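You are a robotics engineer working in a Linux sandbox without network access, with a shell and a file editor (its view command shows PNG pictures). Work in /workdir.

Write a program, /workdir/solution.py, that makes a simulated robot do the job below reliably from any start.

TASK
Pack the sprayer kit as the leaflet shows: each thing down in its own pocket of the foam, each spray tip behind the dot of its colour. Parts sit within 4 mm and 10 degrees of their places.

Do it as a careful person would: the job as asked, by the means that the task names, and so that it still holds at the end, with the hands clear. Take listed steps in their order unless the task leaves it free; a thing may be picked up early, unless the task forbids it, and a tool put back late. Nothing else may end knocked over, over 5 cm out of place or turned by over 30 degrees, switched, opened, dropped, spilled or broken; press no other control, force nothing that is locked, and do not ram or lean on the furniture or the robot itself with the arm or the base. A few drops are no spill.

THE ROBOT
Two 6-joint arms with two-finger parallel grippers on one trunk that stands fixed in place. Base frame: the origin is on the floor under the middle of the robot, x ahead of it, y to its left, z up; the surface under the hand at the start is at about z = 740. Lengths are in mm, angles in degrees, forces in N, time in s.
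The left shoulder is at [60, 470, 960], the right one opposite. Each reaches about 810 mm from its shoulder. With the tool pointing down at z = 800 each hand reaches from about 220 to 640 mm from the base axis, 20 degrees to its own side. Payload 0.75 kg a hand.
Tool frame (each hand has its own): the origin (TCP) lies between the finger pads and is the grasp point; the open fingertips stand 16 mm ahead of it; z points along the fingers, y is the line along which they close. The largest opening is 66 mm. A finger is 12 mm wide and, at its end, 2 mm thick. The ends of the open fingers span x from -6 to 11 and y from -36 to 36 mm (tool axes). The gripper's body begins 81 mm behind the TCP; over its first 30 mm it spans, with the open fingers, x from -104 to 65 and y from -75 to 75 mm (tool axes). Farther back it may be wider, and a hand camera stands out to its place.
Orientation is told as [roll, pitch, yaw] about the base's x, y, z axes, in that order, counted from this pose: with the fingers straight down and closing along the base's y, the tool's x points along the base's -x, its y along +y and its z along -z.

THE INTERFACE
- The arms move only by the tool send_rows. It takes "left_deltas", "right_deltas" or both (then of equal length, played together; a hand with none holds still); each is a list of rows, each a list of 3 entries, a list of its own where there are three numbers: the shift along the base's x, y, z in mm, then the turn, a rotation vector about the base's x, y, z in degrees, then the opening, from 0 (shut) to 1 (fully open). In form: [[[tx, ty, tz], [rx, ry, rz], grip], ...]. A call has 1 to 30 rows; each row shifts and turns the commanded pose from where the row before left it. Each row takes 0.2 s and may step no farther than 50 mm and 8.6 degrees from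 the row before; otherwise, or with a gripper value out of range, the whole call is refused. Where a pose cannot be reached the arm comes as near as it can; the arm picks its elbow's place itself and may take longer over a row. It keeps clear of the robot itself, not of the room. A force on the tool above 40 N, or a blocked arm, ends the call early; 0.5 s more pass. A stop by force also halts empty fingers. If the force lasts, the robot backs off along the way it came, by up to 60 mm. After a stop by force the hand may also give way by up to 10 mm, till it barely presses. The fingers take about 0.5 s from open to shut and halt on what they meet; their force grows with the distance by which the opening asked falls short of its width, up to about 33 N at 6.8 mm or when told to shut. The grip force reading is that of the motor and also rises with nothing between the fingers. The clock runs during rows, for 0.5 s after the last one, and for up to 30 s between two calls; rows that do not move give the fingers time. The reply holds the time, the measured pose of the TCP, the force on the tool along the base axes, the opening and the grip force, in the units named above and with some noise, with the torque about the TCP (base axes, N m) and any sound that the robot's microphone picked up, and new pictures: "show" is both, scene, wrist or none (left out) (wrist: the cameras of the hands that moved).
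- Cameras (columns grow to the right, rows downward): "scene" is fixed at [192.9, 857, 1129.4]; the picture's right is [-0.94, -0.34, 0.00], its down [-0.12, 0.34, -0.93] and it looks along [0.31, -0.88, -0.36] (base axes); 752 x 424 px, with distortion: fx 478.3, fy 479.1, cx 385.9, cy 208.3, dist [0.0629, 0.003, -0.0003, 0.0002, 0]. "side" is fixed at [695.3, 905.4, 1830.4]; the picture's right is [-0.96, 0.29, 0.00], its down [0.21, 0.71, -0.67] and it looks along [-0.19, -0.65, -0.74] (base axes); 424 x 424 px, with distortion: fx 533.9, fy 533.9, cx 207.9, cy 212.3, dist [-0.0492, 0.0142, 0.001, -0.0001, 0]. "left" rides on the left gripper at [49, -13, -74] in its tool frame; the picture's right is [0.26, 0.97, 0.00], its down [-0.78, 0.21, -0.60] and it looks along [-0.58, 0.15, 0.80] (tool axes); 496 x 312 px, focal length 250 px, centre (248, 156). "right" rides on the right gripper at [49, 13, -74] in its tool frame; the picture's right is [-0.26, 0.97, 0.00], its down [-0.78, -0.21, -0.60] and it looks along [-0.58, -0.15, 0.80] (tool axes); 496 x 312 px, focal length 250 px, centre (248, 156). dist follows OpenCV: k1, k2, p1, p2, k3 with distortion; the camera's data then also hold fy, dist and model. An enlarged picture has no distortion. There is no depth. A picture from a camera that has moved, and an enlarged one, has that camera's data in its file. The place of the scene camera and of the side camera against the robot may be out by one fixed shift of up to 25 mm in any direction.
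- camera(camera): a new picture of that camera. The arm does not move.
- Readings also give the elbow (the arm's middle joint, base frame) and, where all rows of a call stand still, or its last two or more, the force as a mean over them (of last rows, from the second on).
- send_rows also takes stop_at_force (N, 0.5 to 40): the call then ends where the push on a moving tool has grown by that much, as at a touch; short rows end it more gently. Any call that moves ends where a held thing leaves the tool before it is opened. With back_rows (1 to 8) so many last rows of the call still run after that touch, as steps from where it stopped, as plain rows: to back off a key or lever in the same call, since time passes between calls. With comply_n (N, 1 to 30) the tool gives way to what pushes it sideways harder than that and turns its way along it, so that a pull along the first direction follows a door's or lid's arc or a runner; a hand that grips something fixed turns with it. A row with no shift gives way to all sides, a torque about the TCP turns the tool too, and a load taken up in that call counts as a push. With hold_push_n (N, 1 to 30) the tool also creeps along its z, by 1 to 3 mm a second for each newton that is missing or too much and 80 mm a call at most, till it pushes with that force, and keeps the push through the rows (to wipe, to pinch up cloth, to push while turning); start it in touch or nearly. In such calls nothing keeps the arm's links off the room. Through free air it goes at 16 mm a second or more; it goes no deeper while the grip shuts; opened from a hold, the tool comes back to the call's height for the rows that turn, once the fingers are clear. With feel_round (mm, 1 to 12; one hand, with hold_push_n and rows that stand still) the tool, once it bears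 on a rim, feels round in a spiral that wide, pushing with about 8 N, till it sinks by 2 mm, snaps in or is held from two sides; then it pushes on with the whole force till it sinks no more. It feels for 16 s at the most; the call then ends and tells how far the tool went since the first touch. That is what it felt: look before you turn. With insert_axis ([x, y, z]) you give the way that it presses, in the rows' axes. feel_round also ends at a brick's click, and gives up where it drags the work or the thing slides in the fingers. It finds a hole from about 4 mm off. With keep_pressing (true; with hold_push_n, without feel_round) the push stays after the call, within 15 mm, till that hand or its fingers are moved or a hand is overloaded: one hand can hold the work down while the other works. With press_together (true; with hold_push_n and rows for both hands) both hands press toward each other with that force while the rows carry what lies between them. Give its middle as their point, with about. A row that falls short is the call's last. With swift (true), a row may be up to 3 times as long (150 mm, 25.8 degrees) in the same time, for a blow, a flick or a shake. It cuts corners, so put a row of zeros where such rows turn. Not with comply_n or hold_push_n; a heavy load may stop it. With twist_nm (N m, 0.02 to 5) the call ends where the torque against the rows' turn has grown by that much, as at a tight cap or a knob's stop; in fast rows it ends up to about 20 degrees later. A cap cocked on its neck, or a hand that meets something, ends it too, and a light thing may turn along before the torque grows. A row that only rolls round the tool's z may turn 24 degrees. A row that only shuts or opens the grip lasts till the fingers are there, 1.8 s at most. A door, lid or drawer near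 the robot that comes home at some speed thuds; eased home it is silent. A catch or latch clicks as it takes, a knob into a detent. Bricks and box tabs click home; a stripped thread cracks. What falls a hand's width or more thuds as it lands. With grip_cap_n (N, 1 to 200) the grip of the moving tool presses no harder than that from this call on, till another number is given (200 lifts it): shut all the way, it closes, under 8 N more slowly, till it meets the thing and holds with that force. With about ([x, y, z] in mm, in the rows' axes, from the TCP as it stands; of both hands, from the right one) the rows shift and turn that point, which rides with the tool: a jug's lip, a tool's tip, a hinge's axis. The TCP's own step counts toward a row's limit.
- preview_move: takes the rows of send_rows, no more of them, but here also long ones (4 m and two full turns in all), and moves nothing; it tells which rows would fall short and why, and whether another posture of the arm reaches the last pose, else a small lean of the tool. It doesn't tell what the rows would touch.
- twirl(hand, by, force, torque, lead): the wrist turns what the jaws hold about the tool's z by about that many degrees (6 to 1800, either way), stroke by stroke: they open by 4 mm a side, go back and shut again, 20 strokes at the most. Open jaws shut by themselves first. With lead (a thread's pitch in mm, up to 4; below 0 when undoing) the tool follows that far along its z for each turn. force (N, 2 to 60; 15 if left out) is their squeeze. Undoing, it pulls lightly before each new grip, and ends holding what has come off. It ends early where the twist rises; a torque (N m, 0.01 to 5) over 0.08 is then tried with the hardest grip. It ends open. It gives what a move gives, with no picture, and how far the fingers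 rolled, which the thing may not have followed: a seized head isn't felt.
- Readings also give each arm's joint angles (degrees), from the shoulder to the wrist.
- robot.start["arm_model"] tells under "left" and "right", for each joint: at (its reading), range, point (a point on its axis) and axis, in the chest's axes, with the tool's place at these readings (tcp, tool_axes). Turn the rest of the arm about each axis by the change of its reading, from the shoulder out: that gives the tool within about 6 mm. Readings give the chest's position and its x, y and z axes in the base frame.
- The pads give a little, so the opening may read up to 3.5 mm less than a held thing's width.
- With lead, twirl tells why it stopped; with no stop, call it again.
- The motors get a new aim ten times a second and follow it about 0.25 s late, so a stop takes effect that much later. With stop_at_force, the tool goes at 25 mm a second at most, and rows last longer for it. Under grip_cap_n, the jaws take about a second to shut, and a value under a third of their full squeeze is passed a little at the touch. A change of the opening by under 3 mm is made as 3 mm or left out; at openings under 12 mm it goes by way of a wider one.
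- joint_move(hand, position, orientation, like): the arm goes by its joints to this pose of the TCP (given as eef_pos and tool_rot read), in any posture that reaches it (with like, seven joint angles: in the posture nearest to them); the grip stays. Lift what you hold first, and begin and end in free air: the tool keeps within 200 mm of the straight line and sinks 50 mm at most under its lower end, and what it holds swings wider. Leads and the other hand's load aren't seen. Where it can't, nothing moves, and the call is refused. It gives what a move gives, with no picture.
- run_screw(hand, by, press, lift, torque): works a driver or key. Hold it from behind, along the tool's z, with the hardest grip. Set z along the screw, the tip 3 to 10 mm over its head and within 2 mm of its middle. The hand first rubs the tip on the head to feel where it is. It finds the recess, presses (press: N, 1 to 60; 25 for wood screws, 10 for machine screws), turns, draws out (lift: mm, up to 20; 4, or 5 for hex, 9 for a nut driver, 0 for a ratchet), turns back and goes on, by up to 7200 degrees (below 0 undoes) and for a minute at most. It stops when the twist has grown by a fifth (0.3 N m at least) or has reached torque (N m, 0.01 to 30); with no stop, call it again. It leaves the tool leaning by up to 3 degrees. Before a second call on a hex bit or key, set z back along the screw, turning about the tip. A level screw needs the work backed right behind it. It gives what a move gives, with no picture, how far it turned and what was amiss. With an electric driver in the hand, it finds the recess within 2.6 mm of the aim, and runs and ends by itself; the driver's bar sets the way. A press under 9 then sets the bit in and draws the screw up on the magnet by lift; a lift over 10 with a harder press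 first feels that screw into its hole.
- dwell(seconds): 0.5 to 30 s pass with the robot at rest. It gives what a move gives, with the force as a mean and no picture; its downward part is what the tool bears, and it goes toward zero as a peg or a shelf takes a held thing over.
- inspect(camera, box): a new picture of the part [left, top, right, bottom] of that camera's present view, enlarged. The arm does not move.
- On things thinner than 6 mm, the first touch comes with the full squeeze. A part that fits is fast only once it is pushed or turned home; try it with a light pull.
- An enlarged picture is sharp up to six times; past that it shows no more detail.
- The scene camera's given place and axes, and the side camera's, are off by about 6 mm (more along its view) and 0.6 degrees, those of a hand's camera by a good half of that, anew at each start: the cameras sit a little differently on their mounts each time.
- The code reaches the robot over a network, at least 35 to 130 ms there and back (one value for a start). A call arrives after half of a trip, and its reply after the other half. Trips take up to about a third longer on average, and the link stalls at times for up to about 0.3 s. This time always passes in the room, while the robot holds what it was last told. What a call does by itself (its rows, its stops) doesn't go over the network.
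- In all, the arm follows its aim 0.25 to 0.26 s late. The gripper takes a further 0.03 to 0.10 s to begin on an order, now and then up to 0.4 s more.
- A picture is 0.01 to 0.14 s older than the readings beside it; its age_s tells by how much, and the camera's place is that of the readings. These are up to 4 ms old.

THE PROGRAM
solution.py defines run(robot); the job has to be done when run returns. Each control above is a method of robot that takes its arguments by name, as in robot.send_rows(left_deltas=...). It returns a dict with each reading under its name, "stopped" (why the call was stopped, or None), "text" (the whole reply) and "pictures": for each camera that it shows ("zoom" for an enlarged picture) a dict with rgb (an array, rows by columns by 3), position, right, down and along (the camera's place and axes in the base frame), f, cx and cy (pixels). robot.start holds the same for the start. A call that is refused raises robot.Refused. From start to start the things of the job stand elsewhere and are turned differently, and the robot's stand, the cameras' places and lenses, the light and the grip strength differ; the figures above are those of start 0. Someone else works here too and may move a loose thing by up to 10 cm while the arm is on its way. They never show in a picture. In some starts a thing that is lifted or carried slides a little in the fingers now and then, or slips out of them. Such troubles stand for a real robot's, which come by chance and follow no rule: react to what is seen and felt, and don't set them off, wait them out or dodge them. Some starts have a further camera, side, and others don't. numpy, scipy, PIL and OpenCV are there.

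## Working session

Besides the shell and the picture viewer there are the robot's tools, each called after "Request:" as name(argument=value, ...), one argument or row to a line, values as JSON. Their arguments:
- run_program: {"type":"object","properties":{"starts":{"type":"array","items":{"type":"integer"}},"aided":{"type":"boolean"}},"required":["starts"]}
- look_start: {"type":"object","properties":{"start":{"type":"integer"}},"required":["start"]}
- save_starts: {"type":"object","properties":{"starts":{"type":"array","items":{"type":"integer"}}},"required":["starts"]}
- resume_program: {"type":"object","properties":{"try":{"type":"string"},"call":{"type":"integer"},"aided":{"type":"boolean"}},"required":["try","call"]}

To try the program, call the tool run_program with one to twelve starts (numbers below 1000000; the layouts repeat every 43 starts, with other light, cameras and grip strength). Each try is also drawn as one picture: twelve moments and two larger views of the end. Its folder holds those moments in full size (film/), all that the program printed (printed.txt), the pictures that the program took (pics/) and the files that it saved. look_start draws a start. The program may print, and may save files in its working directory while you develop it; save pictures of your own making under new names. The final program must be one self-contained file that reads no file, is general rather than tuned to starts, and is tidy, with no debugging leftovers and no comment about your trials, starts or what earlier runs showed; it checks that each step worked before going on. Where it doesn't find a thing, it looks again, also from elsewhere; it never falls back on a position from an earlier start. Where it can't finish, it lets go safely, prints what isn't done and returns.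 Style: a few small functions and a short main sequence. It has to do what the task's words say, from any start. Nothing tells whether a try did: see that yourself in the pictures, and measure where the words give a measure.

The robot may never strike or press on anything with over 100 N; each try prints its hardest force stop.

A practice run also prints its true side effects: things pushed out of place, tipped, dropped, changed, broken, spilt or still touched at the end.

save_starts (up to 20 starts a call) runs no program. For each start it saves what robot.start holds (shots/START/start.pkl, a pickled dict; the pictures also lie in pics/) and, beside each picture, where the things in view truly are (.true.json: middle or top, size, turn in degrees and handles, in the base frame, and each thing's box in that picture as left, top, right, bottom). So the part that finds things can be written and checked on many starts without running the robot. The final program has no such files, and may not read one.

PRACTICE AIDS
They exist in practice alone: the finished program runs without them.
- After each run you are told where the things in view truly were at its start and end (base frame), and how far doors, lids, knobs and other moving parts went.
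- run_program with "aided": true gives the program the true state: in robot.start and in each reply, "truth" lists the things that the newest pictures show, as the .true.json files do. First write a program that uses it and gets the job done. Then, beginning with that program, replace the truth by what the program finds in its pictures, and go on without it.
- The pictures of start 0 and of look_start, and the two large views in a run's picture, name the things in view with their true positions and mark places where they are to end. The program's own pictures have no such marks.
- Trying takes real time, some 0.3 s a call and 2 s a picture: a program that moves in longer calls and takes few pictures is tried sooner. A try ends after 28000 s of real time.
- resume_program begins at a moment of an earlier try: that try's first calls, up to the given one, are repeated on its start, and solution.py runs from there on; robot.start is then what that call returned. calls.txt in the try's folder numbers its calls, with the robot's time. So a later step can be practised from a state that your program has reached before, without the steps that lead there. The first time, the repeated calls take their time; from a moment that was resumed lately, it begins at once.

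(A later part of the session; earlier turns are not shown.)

View /workdir/tmp/m.png

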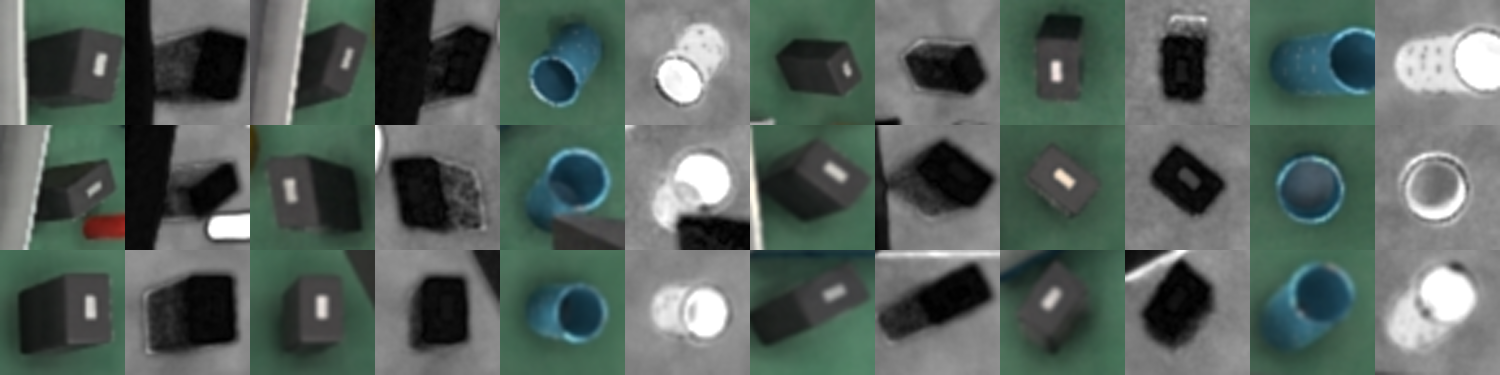

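```bash
cd /workdir && cat build.sh && wc -l dev/m*_*.py && cat dev/m0_head.py dev/m1_arm.py dev/m2_shapes.py
```

```text
#!/bin/bash
# build.sh [extra files...]: modules + extras -> solution.py
cd /workdir; cat dev/m[0-9]_*.py "$@" > solution.py; python3 -c "import solution" 
   57 dev/m0_head.py
  129 dev/m1_arm.py
  108 dev/m2_shapes.py
  138 dev/m3_kit.py
  154 dev/m4_vision.py
   76 dev/m5_motion.py
  183 dev/m6_bench.py
  845 total
"""Pack the sprayer kit as its leaflet shows. Lengths are in mm, angles in degrees."""
import functools
import itertools

import cv2
import numpy as np
from scipy.optimize import least_squares
from scipy.spatial import ConvexHull
from scipy.spatial.transform import Rotation

TABLE = 740.0
UP = np.array([0.0, 0.0, 1.0])
inv, norm = np.linalg.inv, np.linalg.norm


class Trouble(Exception):
    """A step did not work."""


# ---------------------------------------------------------------- poses, as 4 x 4 matrices

def pose(shift=(0, 0, 0), turn=(0, 0, 0)):
    """The pose with this origin and this rotation vector."""
    m = np.eye(4)
    m[:3, :3], m[:3, 3] = cv2.Rodrigues(np.radians(np.array(turn, float)))[0], shift
    return m


def turn_of(m):
    return Rotation.from_matrix(m[..., :3, :3]).as_rotvec(degrees=True)


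def spin(degrees):
    return pose(turn=(0, 0, degrees))


def about(point, turn):
    return pose(point, turn) @ pose(-np.array(point))


def raised(m, height):
    return pose((0, 0, height)) @ m


def carry(m, points):
    """The points, given in the frame m, in the frame that m is given in."""
    return np.asarray(points, float) @ m[..., :3, :3].swapaxes(-1, -2) + m[..., None, :3, 3]


def unit(v):
    return v / np.maximum(norm(v, axis=-1, keepdims=True), 1e-9)


def grid(*axes):
    """All combinations of the values on these axes."""
    return np.stack(np.meshgrid(*axes, indexing="ij"), -1).astype(float)


# ---------------------------------------------------------------- the arms

SHOULDER = {"left": np.array([60.0, 470, 960]), "right": np.array([60.0, -470, 960])}
UPPER_ARM, FOREARM, HAND = np.array([60.0, 0, 300]), 300.0, 199.7
FINGERS_DOWN = pose(turn=(0, 180, 0))
OPEN = 66.0


def tool_pose(side, q):
    """Forward kinematics."""
    upper = pose(SHOULDER[side], (0, 0, q[0])) @ pose(turn=(0, q[1], 0))
    fore = upper @ pose(UPPER_ARM, (0, q[2], 0)) @ spin(q[3])
    return fore @ pose((0, 0, FOREARM), (0, q[4], 0)) @ pose((0, 0, HAND), (0, 0, q[5]))


def joints_for(side, tool):
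    """Inverse kinematics for one pose or many; NaN where the arm is too short."""
    x, y, z = np.moveaxis(tool[..., :3, 3] - HAND * tool[..., :3, 2] - SHOULDER[side], -1, 0)
    a, crook = norm(UPPER_ARM), np.arctan2(UPPER_ARM[0], UPPER_ARM[2])
    with np.errstate(invalid="ignore"):
        bend = np.arccos((x * x + y * y + z * z - a * a - FOREARM ** 2) / (2 * a * FOREARM))
    waist = np.arctan2(y, x)
    lean = np.arctan2(np.hypot(x, y), z) - np.arctan2(FOREARM * np.sin(bend), a + FOREARM * np.cos(bend))
    c, s, cw, sw = np.cos(lean + bend), np.sin(lean + bend), np.cos(waist), np.sin(waist)
    fore = np.moveaxis(np.array([[c * cw, c * sw, -s], [-sw, cw, 0 * c], [s * cw, s * sw, c]]), (0, 1), (-2, -1))
    w = fore @ tool[..., :3, :3]
    wrist = (np.arctan2(w[..., 1, 2], w[..., 0, 2]), np.arccos(np.clip(w[..., 2, 2], -1, 1)),
             np.arctan2(w[..., 2, 1], -w[..., 2, 0]))
    return np.degrees(np.stack([waist, lean - crook, bend + crook, *wrist], -1))


def joint_path(start, end, arch, shares):
    """Joint angles along the way; arch leans the shoulder back in between, which lifts the hand."""
    return start + np.outer(shares, end - start) + arch * np.outer(np.sin(np.pi * shares) ** 0.7, [0, -1, 0, 0, 1, 0])


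def camera_pose(picture):
    axes = np.array([picture["right"], picture["down"], picture["along"]]).T
    return pose(picture["position"], Rotation.from_matrix(axes).as_rotvec(degrees=True))


class Arm:
    """One arm under closed-loop control of its joints.

    The motors' aim has to lead each joint by its sag and, while it moves, by its friction.
    The true arm differs from its readings by constant errors, which calibration finds."""

    FRICTION = np.array([0.1, 0.9, 0.44, 0.17, 0.3, 0.15])
    CLOSE_ENOUGH = np.array([0.04, 0.05, 0.06, 0.15, 0.12, 0.3])

    def __init__(self, robot, side):
        self.robot, self.side = robot, side
        self.read(robot.start)
        self.mount = inv(tool_pose(side, self.q)) @ camera_pose(robot.start["pictures"][side])
        self.set_errors(np.zeros(17))
        self.aim, self.sag, self.opening, self.load = self.q, np.zeros(6), OPEN, None
        self.table_colour = 255 * TABLE_GREEN

    def set_errors(self, errors):
        """Six joint offsets, the shift and turn of the lens, the shift and tilt of the arm's foot."""
        self.offsets, self.lens = errors[:6], self.mount @ pose(errors[6:9], errors[9:12])
        self.foot = pose(errors[12:15]) @ about(SHOULDER[self.side], (*errors[15:], 0))

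    def read(self, reply):
        turn = Rotation.from_euler("xyz", reply[self.side + "_tool_rot"], degrees=True).as_rotvec(degrees=True)
        self.q = joints_for(self.side, pose(reply[self.side + "_eef_pos"], turn) @ FINGERS_DOWN)
        self.width = reply[self.side + "_width"]

    @property
    def tool(self):
        return self.tool_at(self.q)

    def tool_at(self, q):
        return self.foot @ tool_pose(self.side, q + self.offsets)

    def joints(self, tool):
        return joints_for(self.side, inv(self.foot) @ tool) - self.offsets

    def strain(self, tool):
        """A cost that rises toward the joints' limits and the singular postures."""
        low, high = np.array([-120, -70, 32, -110, 8, -170]), np.array([120, 66, 168, 110, 118, 170])
        q = self.joints(tool)
        room = np.nan_to_num(np.minimum(q - low, high - q), nan=-99)
        return (np.maximum(1 - room / [10, 10, 25, 40, 25, 15], 0) ** 2 * 5 + 1000 * (room < 0)).sum(-1)

    def send(self, aims, **options):
        """Play these motor aims, one row each unless the step is too long for one."""
        rows, last = [], tool_pose(self.side, self.aim)
        for aim in aims:
            this = tool_pose(self.side, aim)
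            shift, turn = (this - last)[:3, 3], turn_of(this @ inv(last))
            n = int(max(norm(shift) / 48, norm(turn) / 8.4)) + 1
            rows += [[(shift / n).tolist(), (turn / n).round(6).tolist(), self.opening / OPEN]] * n
            last = this
        for first in range(0, len(rows), 30):
            reply = self.robot.send_rows(**{self.side + "_deltas": rows[first:first + 30]}, **options)
            self.read(reply)
            if reply["stopped"]:
                self.aim = self.q
                raise Trouble(f"the {self.side} arm was stopped: {reply['stopped']}")
        self.aim = aims[-1]

    def step(self, target, arch=0):
        """One smooth move of the joints, arched upward if asked; what it falls short by corrects the next one."""
        way = target - self.q
        push = np.sign(way) * (abs(way) > self.CLOSE_ENOUGH)
        n = int(np.sqrt(np.max(abs(way) * [1, 1, 1, 0.6, 0.6, 0.4]) + 2 * arch) * 2.5) + 1
        shares = 0.5 - 0.5 * np.cos(np.minimum(np.arange(1, n + 2) / n, 1) * np.pi)
        self.send(joint_path(self.q, target, arch, shares) + self.sag + push * self.FRICTION)
        self.sag = self.sag + (target - self.q) * np.where(abs(way) > 2, 1, 0.4 * abs(push))

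    def nudge(self, shift, rows=1):
        """Shift the aim without turning it, which is the arm's steadiest small move."""
        shift = (tool_pose(self.side, self.joints(pose(shift) @ self.tool)) - tool_pose(self.side, self.q))[:3, 3]
        aim = tool_pose(self.side, self.aim)
        self.send([joints_for(self.side, pose(shift * share) @ aim) for share in np.arange(1, rows + 1) / rows])

    def set_opening(self, opening, **options):
        self.opening = float(np.clip(opening, 0, OPEN))
        self.send([self.aim] * 3, **options)

    def jump(self, q):
        """Let the robot find its own way to these angles; after it, the aim is known exactly."""
        tool = tool_pose(self.side, q)
        angles = Rotation.from_matrix((tool @ FINGERS_DOWN)[:3, :3]).as_euler("xyz", degrees=True)
        self.read(self.robot.joint_move(hand=self.side, position=tool[:3, 3].tolist(), orientation=angles.tolist()))
        self.aim, self.sag = q, q - self.q


# ---------------------------------------------------------------- shapes

# Weights on red, green and blue whose sum drops from a thing of that colour to what lies around it.
CONTRAST = {"red": (1, -1, 0), "orange": (1, -0.3, -0.7), "yellow": (0.8, 0.2, -1), "green": (0, 0.9, -1.5),
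            "blue": (-0.6, -0.4, 1), "purple": (0.5, -1, 0.5), "white": (0.9, -0.8, 0.5), "grey": (0.9, -1, 0.5),
            "black": (0.4, -1.2, 0.3), "light": (0.33, 0.34, 0.33), "dark": (-0.33, -0.34, -0.33)}
# Hue, its tolerance, and the ranges of saturation and value, with the table's green taken as TABLE_GREEN.
TABLE_GREEN = np.array([72, 108, 86], np.float32) / 255
SHADES = {"table": (143, 22, 0.18, 0.55, 0.1, 0.8), "red": (-3, 17, 0.4, 1, 0.15, 9), "orange": (28, 13, 0.42, 1, 0.3, 9),
          "yellow": (54, 12, 0.5, 1, 0.25, 9), "green": (117, 18, 0.44, 1, 0.15, 9), "blue": (207, 23, 0.4, 1, 0.12, 9),
          "purple": (270, 32, 0.18, 1, 0.2, 9), "white": (0, 180, 0, 0.18, 0.5, 9), "grey": (0, 180, 0, 0.17, 0.24, 0.8),
          "black": (0, 180, 0, 0.32, 0, 0.23), "foam": (0, 180, 0, 0.2, 0.08, 0.55)}


class Solid:
    """A convex body of one colour."""

    def __init__(self, colour, points):
        hull = ConvexHull(points)
        self.colour, self.points = colour, hull.points[hull.vertices]
        self.planes, self.facets = np.unique(hull.equations.round(4), axis=0), hull.points[hull.simplices]
        self.cloud = np.vstack([self.points, self.skin(np.ptp(self.points, axis=0).max() / 12)])

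    def entry(self, eye, points, margin=0.0):
        """Where the rays from the eye (0) through the points (1) enter the body; infinite if they miss it."""
        rate = (points - eye) @ self.planes[:, :3].T
        with np.errstate(divide="ignore", invalid="ignore"):
            t = (margin - self.planes[:, 3] - self.planes[:, :3] @ eye) / rate
        enter, leave = np.where(rate < 0, t, 0).max(1), np.where(rate >= 0, t, np.inf).min(1)
        return np.where(enter < leave, enter, np.inf)

    def skin(self, spacing):
        """Points all over the surface, about this far apart."""
        n = int(norm(self.facets - np.roll(self.facets, 1, 1), axis=2).max() / spacing) + 2
        shares = np.array([(a, b, n - a - b) for a in range(n + 1) for b in range(n + 1 - a)]) / n
        points = np.vstack([self.points, *(shares @ self.facets)])
        return points[np.unique((points / spacing).round(), axis=0, return_index=True)[1]]


class Mark:
    """The outline of a flat patch, anticlockwise as seen from the side that it faces."""

    def __init__(self, colour, points, facing=UP):
        self.colour, self.points, self.facing = colour, np.array(points, float), np.array(facing, float)


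def ring(radius, z, x=0.0, y=0.0, n=40):
    a = np.arange(n) * 2 * np.pi / n
    return np.c_[x + radius * np.cos(a), y + radius * np.sin(a), np.full(n, z)]


def lathe(*profile):
    """Points of a body of revolution about z, from (radius, z) pairs."""
    return np.vstack([ring(r, z) for r, z in profile])


def rectangle(x0, x1, y0, y1, z):
    return np.array([(x0, y0, z), (x1, y0, z), (x1, y1, z), (x0, y1, z)], float)


def block(x0, x1, y0, y1, z0, z1, round_by=0.0):
    """Points of a box with rounded edges."""
    low, high = np.array([x0, y0, z0]) + round_by, np.array([x1, y1, z1]) - round_by
    ways = unit(np.array(list(itertools.product((1e-6, 1), repeat=3))[1:]))
    return np.vstack([np.where(np.array(s) > 0, high, low) + round_by * ways * s
                      for s in itertools.product((-1, 1), repeat=3)])


def oval(a, b, z, power):
    """Between an ellipse (power 1) and a rectangle (power 0)."""
    circle = ring(1, 0, n=32)
    return np.sign(circle) * abs(circle) ** power * [a, b, 0] + [0, 0, z]


def along_x(points, z, y=0.0):
    """Lay a shape down so that its z axis runs along x."""
    return carry(pose((0, y, z), (0, 90, 0)), points)


def along_y(points, z, x=0.0):
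    return carry(pose((x, 0, z), (-90, 0, 0)), points)


def sample(outline, spacing):
    """Points along a closed outline, and its direction at each."""
    edges = np.roll(outline, -1, 0) - outline
    lengths = norm(edges, axis=1)
    ends = np.cumsum(lengths)
    at = np.arange(spacing / 2, ends[-1], min(spacing, ends[-1] / 10))
    i = np.searchsorted(ends, at)
    return outline[i] + edges[i] * (1 - (ends[i] - at) / lengths[i])[:, None], unit(edges[i])


FINGERTIP = 16.5
FINGER = Solid("black", np.vstack([rectangle(-w, w, inner, outer, z) for w, inner, outer, z in (
    (6, 0, 2.5, FINGERTIP), (24, 2.5, 21, -40), (28, 3, 24, -50), (20, 3, 25, -81))]))
FINGER_SKIN = FINGER.skin(6)
HAND_SKIN = np.vstack([Solid("black", points).skin(16) for points in (
    block(-17, 17, -75, 75, -100, -81), block(-45, 32, -32, 32, -135, -100), block(25, 65, -28, 28, -100, -72),
    np.vstack([rectangle(-104, -45, -21, 21, -105), rectangle(-124, -45, -21, 21, -145)]),
    block(-28, 28, -28, 28, -230, -135))])


def fingers(tool, opening):
    """The two fingers, as (pose, solid) pairs."""
    return [(tool @ spin(a) @ pose((0, opening / 2, 0)), FINGER) for a in (0, 180)]
```

```bash
cd /workdir && cat dev/m3_kit.py dev/m4_vision.py
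```

```text
# ---------------------------------------------------------------- the kit

FOAM, RIM = 38.0, 65.0
SAME = np.eye(4)
ANY_SPIN = [spin(a) for a in range(0, 360, 15)]


class Thing:
    """Something rigid, with its origin under its middle. Its pose is None until it is found."""

    def __init__(self, name, solids, marks=(), spacing=1.5):
        self.name, self.solids, self.marks, self.spacing = name, list(solids), list(marks), spacing
        self.points = np.vstack([solid.points for solid in solids])
        self.middle = (self.points.min(0) + self.points.max(0)) / 2
        self.radius = norm(self.points - self.middle, axis=1).max()
        self.pose, self.rests = None, [SAME]

    @property
    def place(self):
        return carry(self.pose, [self.middle])[0]


class Grip:
    """A pose of the tool in a part's frame, the part's width there, and how unwelcome it is."""

    def __init__(self, tool, width, cost):
        self.tool, self.width, self.cost = tool, width, cost


def pinches(point, width, depth, yaws, cost=0.0):
    """Grips that close on this point at every pitch; the fingertips end depth below it."""
    grips = []
    for yaw, pitch in itertools.product(yaws, range(-50, 51, 5)):
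        bite = max((depth - 6 * abs(np.sin(np.radians(pitch)))) / np.cos(np.radians(pitch)), 1.5)
        tool = pose(point) @ spin(yaw) @ pose(turn=(0, 180 + pitch, 0)) @ pose((0, 0, bite - FINGERTIP))
        grips.append(Grip(tool, width, cost + (pitch / 20) ** 2))
    return grips


class Part(Thing):
    """seat is its place in the box, twins the turns that leave it the same, rests the ways it can lie."""

    def __init__(self, name, seat, solids, grips, marks=(), twins=(SAME,), rests=(SAME,), squeeze=200, spacing=1.5):
        super().__init__(name, solids, marks, spacing)
        self.seat, self.grips, self.squeeze = pose(seat), grips, squeeze
        self.twins, self.rests = np.array(twins), list(rests)
        self.skin = np.vstack([solid.skin(8) for solid in solids])


def sprayer():
    bars = [block(-92.8, -57.5, -92.6, 35, 7, 47, 3), block(-16.5, -2.2, -82, 35, 7, 47, 3),
            block(-80, -12, -92.6, -72.5, 7, 47, 3), block(-80, -8, 12.5, 35, 7, 47, 3)]
    rear = along_x(np.vstack([oval(24.5, 31, -111, 0.8), oval(26.4, 32.8, -109, 0.8), oval(26.4, 32.8, 4, 0.8)]), 27, 59.2)
    front = along_x(np.vstack([oval(24.8, 31.2, 4, 0.8), oval(24.7, 30, 110.6, 0.8)]), 27, 59.2)
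    knob = along_y(lathe((14, 20), (14, 35)), 27, 60)
    screws = [Mark("dark", ring(3, 47, x, y)) for x, y in ((-82.7, 19), (-9.3, 19.2), (-82.7, -81.5), (-12.8, -81.4))]
    grips = [grip for y in (-5, -25, -45) for grip in pinches((-9.4, y, 37), 14.3, 9, (90, 270), -0.3 * y)]
    return Part("sprayer", (-49.85, 23.3, 11), [Solid("white", p) for p in (rear, front, knob, *bars)], grips, screws,
                rests=[about((0, 59, 27), (2.7, 0, 0))], spacing=3)


def bottle(x):
    solids = [Solid("white", block(-22.1, 22.1, -49.2, 31.3, 0, 44.3, 5.8)),
              Solid("blue", along_y(lathe((14.2, 31.3), (14.2, 49)), 22.1))]
    return Part("bottle", (x, -27.8, 16.5), solids, pinches((0, -6, 32), 44.2, 9, (90, 270)), spacing=2.5)


def hank():
    cable = np.vstack([oval(33.5 - inset, 12 - inset, z, 0.81) for inset, z in ((2, 0), (0, 2), (0, 16.4), (2, 18.3))])
    solids = [Solid("black", cable), Solid("white", block(-10, 10, -12, 12, 0, 17.9))]
    return Part("cable hank", (85, -103, 30), solids, pinches((0, 0, 12), 24, 5, (0, 180)),
                [Mark("light", rectangle(-10, 10, -12, 12, 17.9))], twins=[SAME, spin(180)])


def battery():
    solids = [Solid("purple", along_x(lathe((8.1, -32.5), (9, -31.6), (9, 19)), 9)),
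              Solid("red", along_x(lathe((9, 19), (9, 31.6), (8.1, 32.5)), 9))]
    return Part("battery", (-8, -103, 29.5), solids, pinches((0, 0, 9), 18, 4.5, (0, 180)))


def brush():
    solids = [Solid("orange", block(-45, 21.8, -6.1, 6.1, 0, 16.1, 2.7)),
              Solid("white", block(21.8, 45.1, -5.1, 5.1, 1.2, 15.2, 2))]
    return Part("brush", (-110, -103, 31), solids, pinches((-2, 0, 11), 12.2, 5, (0, 180)))


def adaptor():
    grips = pinches((0, 0, 32), 25.8, 10, (90,)) + pinches((0, 0, 32), 40, 10, (0,), 1)
    return Part("adaptor", (148, 28, 17.5), [Solid("black", block(-12.9, 12.9, -20, 20, 0, 42, 2.8))], grips,
                [Mark("light", rectangle(-2.5, 2.5, -6.1, 6.1, 42))], twins=[SAME, spin(180)])


def cup():
    return Part("cup", (102, 30, 18), [Solid("blue", lathe((18.5, 0), (18.5, 42)))], pinches((0, 0, 31), 37, 9, (0,)),
                [Mark("dark", ring(16.9, 42))], twins=ANY_SPIN, squeeze=12)


def funnel():
    solids = [Solid("yellow", lathe((25, 0), (25, 9.8), (6, 26))), Solid("yellow", lathe((6, 26), (5, 44)))]
    return Part("funnel", (125, 88, 19), solids, pinches((0, 0, 36), 11, 7, (0,)),
                [Mark("dark", ring(3.8, 44))], twins=ANY_SPIN, squeeze=15)


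def tip(colour, x):
    return Part(f"{colour} tip", (x, -18, 23), [Solid(colour, lathe((8.95, 0), (8.95, 23.7), (5, 30.7)))],
                pinches((0, 0, 19), 17.9, 6, (0,)), [Mark("light", ring(5, 30.7)), Mark("dark", ring(1.55, 30.7))],
                twins=ANY_SPIN, rests=[SAME, pose((-15, 0, 9), (0, 90, 0))], spacing=1)


def spare_filter(x):
    twins = ANY_SPIN + [about((0, 0, 16), (0, 180, 0)) @ turn for turn in ANY_SPIN]
    return Part("filter", (x, -62, 24), [Solid("orange", lathe((8, 0), (9, 1), (9, 31), (8, 32)))],
                pinches((0, 0, 21), 18, 7, (0,)), twins=twins, rests=[SAME, pose((-16, 0, 9), (0, 90, 0))], spacing=1)


def kit_box():
    """The box in its own frame: x runs to the right as the leaflet shows it, y to the sprayer's side."""
    outlines = [[(-163.1, 49.1), (-144.3, 49.1), (-144.3, -70.3), (-50.5, -70.3), (-50.5, 49.1), (-6.3, 49.1),
                 (-6.3, 37.2), (26.3, 37.2), (26.3, 49.1), (63.4, 49.1), (63.4, 116.9), (-163.1, 116.9)]]
    outlines += [[(x - 23, -78), (x + 23, -78), (x + 23, 4), (x + 15.3, 4), (x + 15.3, 22.4), (x - 15.3, 22.4),
                  (x - 15.3, 4), (x - 23, 4)] for x in (-12, 50)]
    pockets = [np.c_[outline, np.full(len(outline), FOAM)] for outline in outlines]
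    pockets += [rectangle(x - a, x + a, y - b, y + b, FOAM) for x, y, a, b in (
        (-110, -103, 46, 7), (-8, -103, 33.5, 10), (85, -103, 35, 13), (148, 28, 14, 21), (0, 0, 176, 130.9))]
    pockets += [ring(r, FOAM, x, y) for x, y, r in (
        (125, 88, 25.95), (102, 30, 19.45), (94, -18, 9.82), (124, -18, 9.82), (154, -18, 9.82),
        (105, -62, 9.82), (145, -62, 9.82))]
    walls = [block(-179, -176, -134, 134, 0, RIM), block(176, 179, -134, 134, 0, RIM),
             block(-179, 179, -134, -131, 0, RIM), block(-179, 179, 131, 134, 0, RIM)]
    marks = [Mark("dark", pocket) for pocket in pockets] + [Mark("light", rectangle(-179, 179, -134, 134, RIM))]
    solids = [Solid("foam", block(-176, 176, -131, 131, 0, FOAM))] + [Solid(None, wall) for wall in walls]
    return Thing("box", solids, marks, spacing=4)


def board():
    return Thing("board", [Solid("grey", block(-110, 110, -52.5, 52.5, 0, 8))], spacing=4)


# ---------------------------------------------------------------- fitting shapes to pictures

class View:
    """A picture from a hand's camera. Its pose follows the arm's latest calibration."""

    def __init__(self, arm, picture):
        self.arm, self.opening = arm, arm.width
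        self.rgb = cv2.GaussianBlur(picture["rgb"].astype(np.float32), (0, 0), 0.7)
        self.size = np.array(self.rgb.shape[1::-1])
        self.focal, self.middle = picture["f"], np.array([picture["cx"], picture["cy"]]) - 0.5
        self.q = joints_for(arm.side, camera_pose(picture) @ inv(arm.mount))
        hue, saturation, value = cv2.split(cv2.cvtColor(self.rgb, cv2.COLOR_RGB2HSV))
        table = (abs(hue - 141) < 33) & (saturation > 0.2) & (saturation < 0.55) & (value > 40)
        if table.mean() > 0.03:
            arm.table_colour = np.median(self.rgb[table], 0)
        self.gain = TABLE_GREEN / arm.table_colour

    @property
    def tool(self):
        return self.arm.tool_at(self.q)

    @property
    def camera(self):
        return self.tool @ self.arm.lens

    def project(self, seen):
        """Pixels of points given in the camera's frame."""
        return seen[..., :2] / np.maximum(seen[..., 2:], 1) * self.focal + self.middle

    def colours(self, pixels):
        pixels = pixels.astype(np.float32)
        return cv2.remap(self.rgb, pixels[..., 0], pixels[..., 1], cv2.INTER_LINEAR, borderMode=cv2.BORDER_REPLICATE)

    def overhead(self, image, size, height):
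        """An image of this view laid on a level plane, in table cells of this size; 0 out of sight."""
        cell = np.array([[0, size, CORNER[0]], [size, 0, CORNER[1]], [0, 0, height], [0, 0, 1]])
        lens = np.array([[self.focal, 0, self.middle[0]], [0, self.focal, self.middle[1]], [0, 0, 1]])
        return cv2.warpPerspective(image.astype(np.float32), lens @ inv(self.camera)[:3] @ cell,
                                   np.ceil(SPAN[::-1] / size).astype(int), flags=cv2.INTER_LINEAR | cv2.WARP_INVERSE_MAP)

    def painted(self, colour):
        """Which pixels have this colour."""
        hue, tolerance, *ranges = SHADES[colour]
        hsv = cv2.cvtColor(self.rgb * self.gain, cv2.COLOR_RGB2HSV)
        within = (hsv[..., 1:] >= ranges[::2]) & (hsv[..., 1:] <= ranges[1::2])
        return within.all(2) & (abs((hsv[..., 0] - hue + 180) % 360 - 180) <= tolerance)

    def covered(self, bodies, grow=5):
        """Which pixels these (pose, solid) pairs take up."""
        mask, to_camera = np.zeros(self.rgb.shape[:2], np.uint8), inv(self.camera)
        for place, solid in bodies:
            seen = carry(to_camera @ place, solid.cloud)
            if (seen[:, 2] > 4).any():
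                outline = cv2.convexHull(self.project(seen[seen[:, 2] > 4]).clip(-3e4, 3e4).astype(np.int32))
                cv2.fillConvexPoly(mask, outline, 1)
        return cv2.dilate(mask, np.ones((grow, grow))) > 0

    def unblocked(self, bodies=()):
        return ~self.covered(fingers(self.tool, self.opening), 11) & ~self.covered(bodies, 3)


def visible_edges(model, at, view, others):
    """Points on the model's silhouette and marks that the view can show: (points, directions, contrasts)."""
    to_camera = inv(view.camera) @ at
    eye, found = inv(to_camera)[:3, 3], []
    for shape in [solid for solid in model.solids if solid.colour in CONTRAST] + model.marks:
        if isinstance(shape, Mark):
            if unit(eye - shape.points.mean(0)) @ shape.facing < 0.2:
                continue
            outline = shape.points
        else:
            pixels = view.project(carry(to_camera, shape.points)).astype(np.float32)
            outline = shape.points[cv2.convexHull(pixels, clockwise=True, returnPoints=False)[:, 0]]
        points, ways = sample(outline, model.spacing)
        keep = np.ones(len(points), bool)
        for solid in model.solids:
            if isinstance(shape, Mark):
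                keep &= solid.entry(eye, points, -0.5) > 1
            elif solid is not shape:
                keep &= solid.entry(eye, points, 0.3) > (1e9 if solid.colour == shape.colour else 1)
        found.append(np.c_[points, ways, np.tile(CONTRAST[shape.colour], (len(points), 1))][keep])
    found = np.vstack(found + [np.zeros((0, 9))])
    seen = carry(to_camera, found[:, :3])
    pixels = view.project(seen)
    found = found[(seen[:, 2] > 20) & (pixels > 3).all(1) & (pixels < view.size - 4).all(1)]
    for (place, solid), depth in [(f, 1e9) for f in fingers(view.tool, view.opening)] + [(o, 1) for o in others]:
        to_solid = inv(place) @ at
        found = found[solid.entry(carry(to_solid, [eye])[0], carry(to_solid, found[:, :3]), 0.8) > depth]
    return found[:, :3], found[:, 3:6], found[:, 6:]


def match_edges(model, at, view, others, reach):
    """Look across each visible edge, as far as reach, for its step in colour.

    Gives the edge points and, for each, the plane through the camera in which the step lies."""
    points, ways, contrasts = visible_edges(model, at, view, others)
    if not len(points):
        return points, np.zeros((0, 4)), np.zeros(0)
    camera = view.camera
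    seen = carry(inv(camera) @ at, points)
    pixels = view.project(seen)
    along = unit(view.project(carry(inv(camera) @ at, points + 0.1 * ways)) - pixels)
    out = along[:, ::-1] * [-1, 1]
    pixel = seen[:, 2] / view.focal
    span = np.maximum(reach / pixel, 2)[:, None]
    steps = np.arange(-int(span.max()) - 3, int(span.max()) + 4)
    line = pixels[:, None] + steps[:, None] * out[:, None]
    profile = sum(view.colours(line + side * along[:, None]) for side in (-1.5, 0, 1.5)) / 3
    level = (profile * contrasts[:, None]).sum(2)
    drop = (level[:, :-4] + level[:, 1:-3] - level[:, 3:-1] - level[:, 4:]) / 2
    slope = norm(profile[:, 1:-3] - profile[:, 3:-1], axis=2)
    strength = np.sqrt(np.maximum(drop, 0) * slope)
    steps, rows = steps[2:-2], np.arange(len(points))
    best = np.clip((np.minimum(strength, 40 + strength / 4) * np.maximum(1.5 - 0.5 * (steps / span) ** 2, 0)
                    * (abs(steps) <= span)).argmax(1), 1, len(steps) - 2)
    a, b, c = (strength[rows, best + k] for k in (-1, 0, 1))
    hit = pixels + out * (steps[best] + np.clip(0.5 * (a - c) / np.minimum(a - 2 * b + c, -1e-6), -1, 1))[:, None]
    ray = np.c_[(hit - view.middle) / view.focal, np.ones(len(hit))]
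    normal = unit(np.cross(ray, np.c_[along, np.zeros(len(hit))])) @ camera[:3, :3].T
    planes = np.c_[normal, -normal @ camera[:3, 3]]
    planes[b < 4] = np.nan
    return points, planes, pixel


class Fit:
    """The pose at which a model's edges agree best with some views.

    slack tells how far the guess may be out (three shifts, three turns, along axes and about the pivot).
    quality is the share of the visible edge points that lie on an edge in the pictures, count their number."""

    def __init__(self, model, guess, views, slack, reaches, others=(), axes=None, pivot=None):
        frame = np.eye(4) if axes is None else axes.copy()
        frame[:3, 3] = carry(guess, [model.middle])[0] if pivot is None else pivot
        change, prior = np.zeros(6), np.diag(1 / np.square(slack))
        self.pose = guess
        for reach in reaches:
            points, planes, pixel = map(np.concatenate, zip(*(
                match_edges(model, self.pose, view, others, reach) for view in views)))
            seen, ok = len(points), np.isfinite(planes[:, 0])
            points, planes, blur = points[ok], planes[ok], np.hypot(0.12, 0.4 * pixel[ok])
            for tolerance in reach / np.array([2, 3, 4, 5]):
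                placed = carry(self.pose, points)
                miss = (placed * planes[:, :3]).sum(1) + planes[:, 3]
                normal = planes[:, :3] @ frame[:3, :3]
                slopes = np.c_[normal, np.radians(np.cross(carry(inv(frame), placed) - change[:3], normal))]
                weight = 1 / (1 + (miss / np.maximum(tolerance, 2 * blur)) ** 2) ** 2 / blur ** 2
                weighted = slopes.T * weight * min(1, 40 / max(len(miss), 1))
                self.certainty = weighted @ slopes
                change -= np.linalg.solve(self.certainty + prior, weighted @ miss + prior @ change)
                self.pose = frame @ pose(change[:3], change[3:]) @ inv(frame) @ guess
        self.count = int((abs(miss) < 3 * blur).sum())
        self.quality, self.change = self.count / max(seen, 20), change
```

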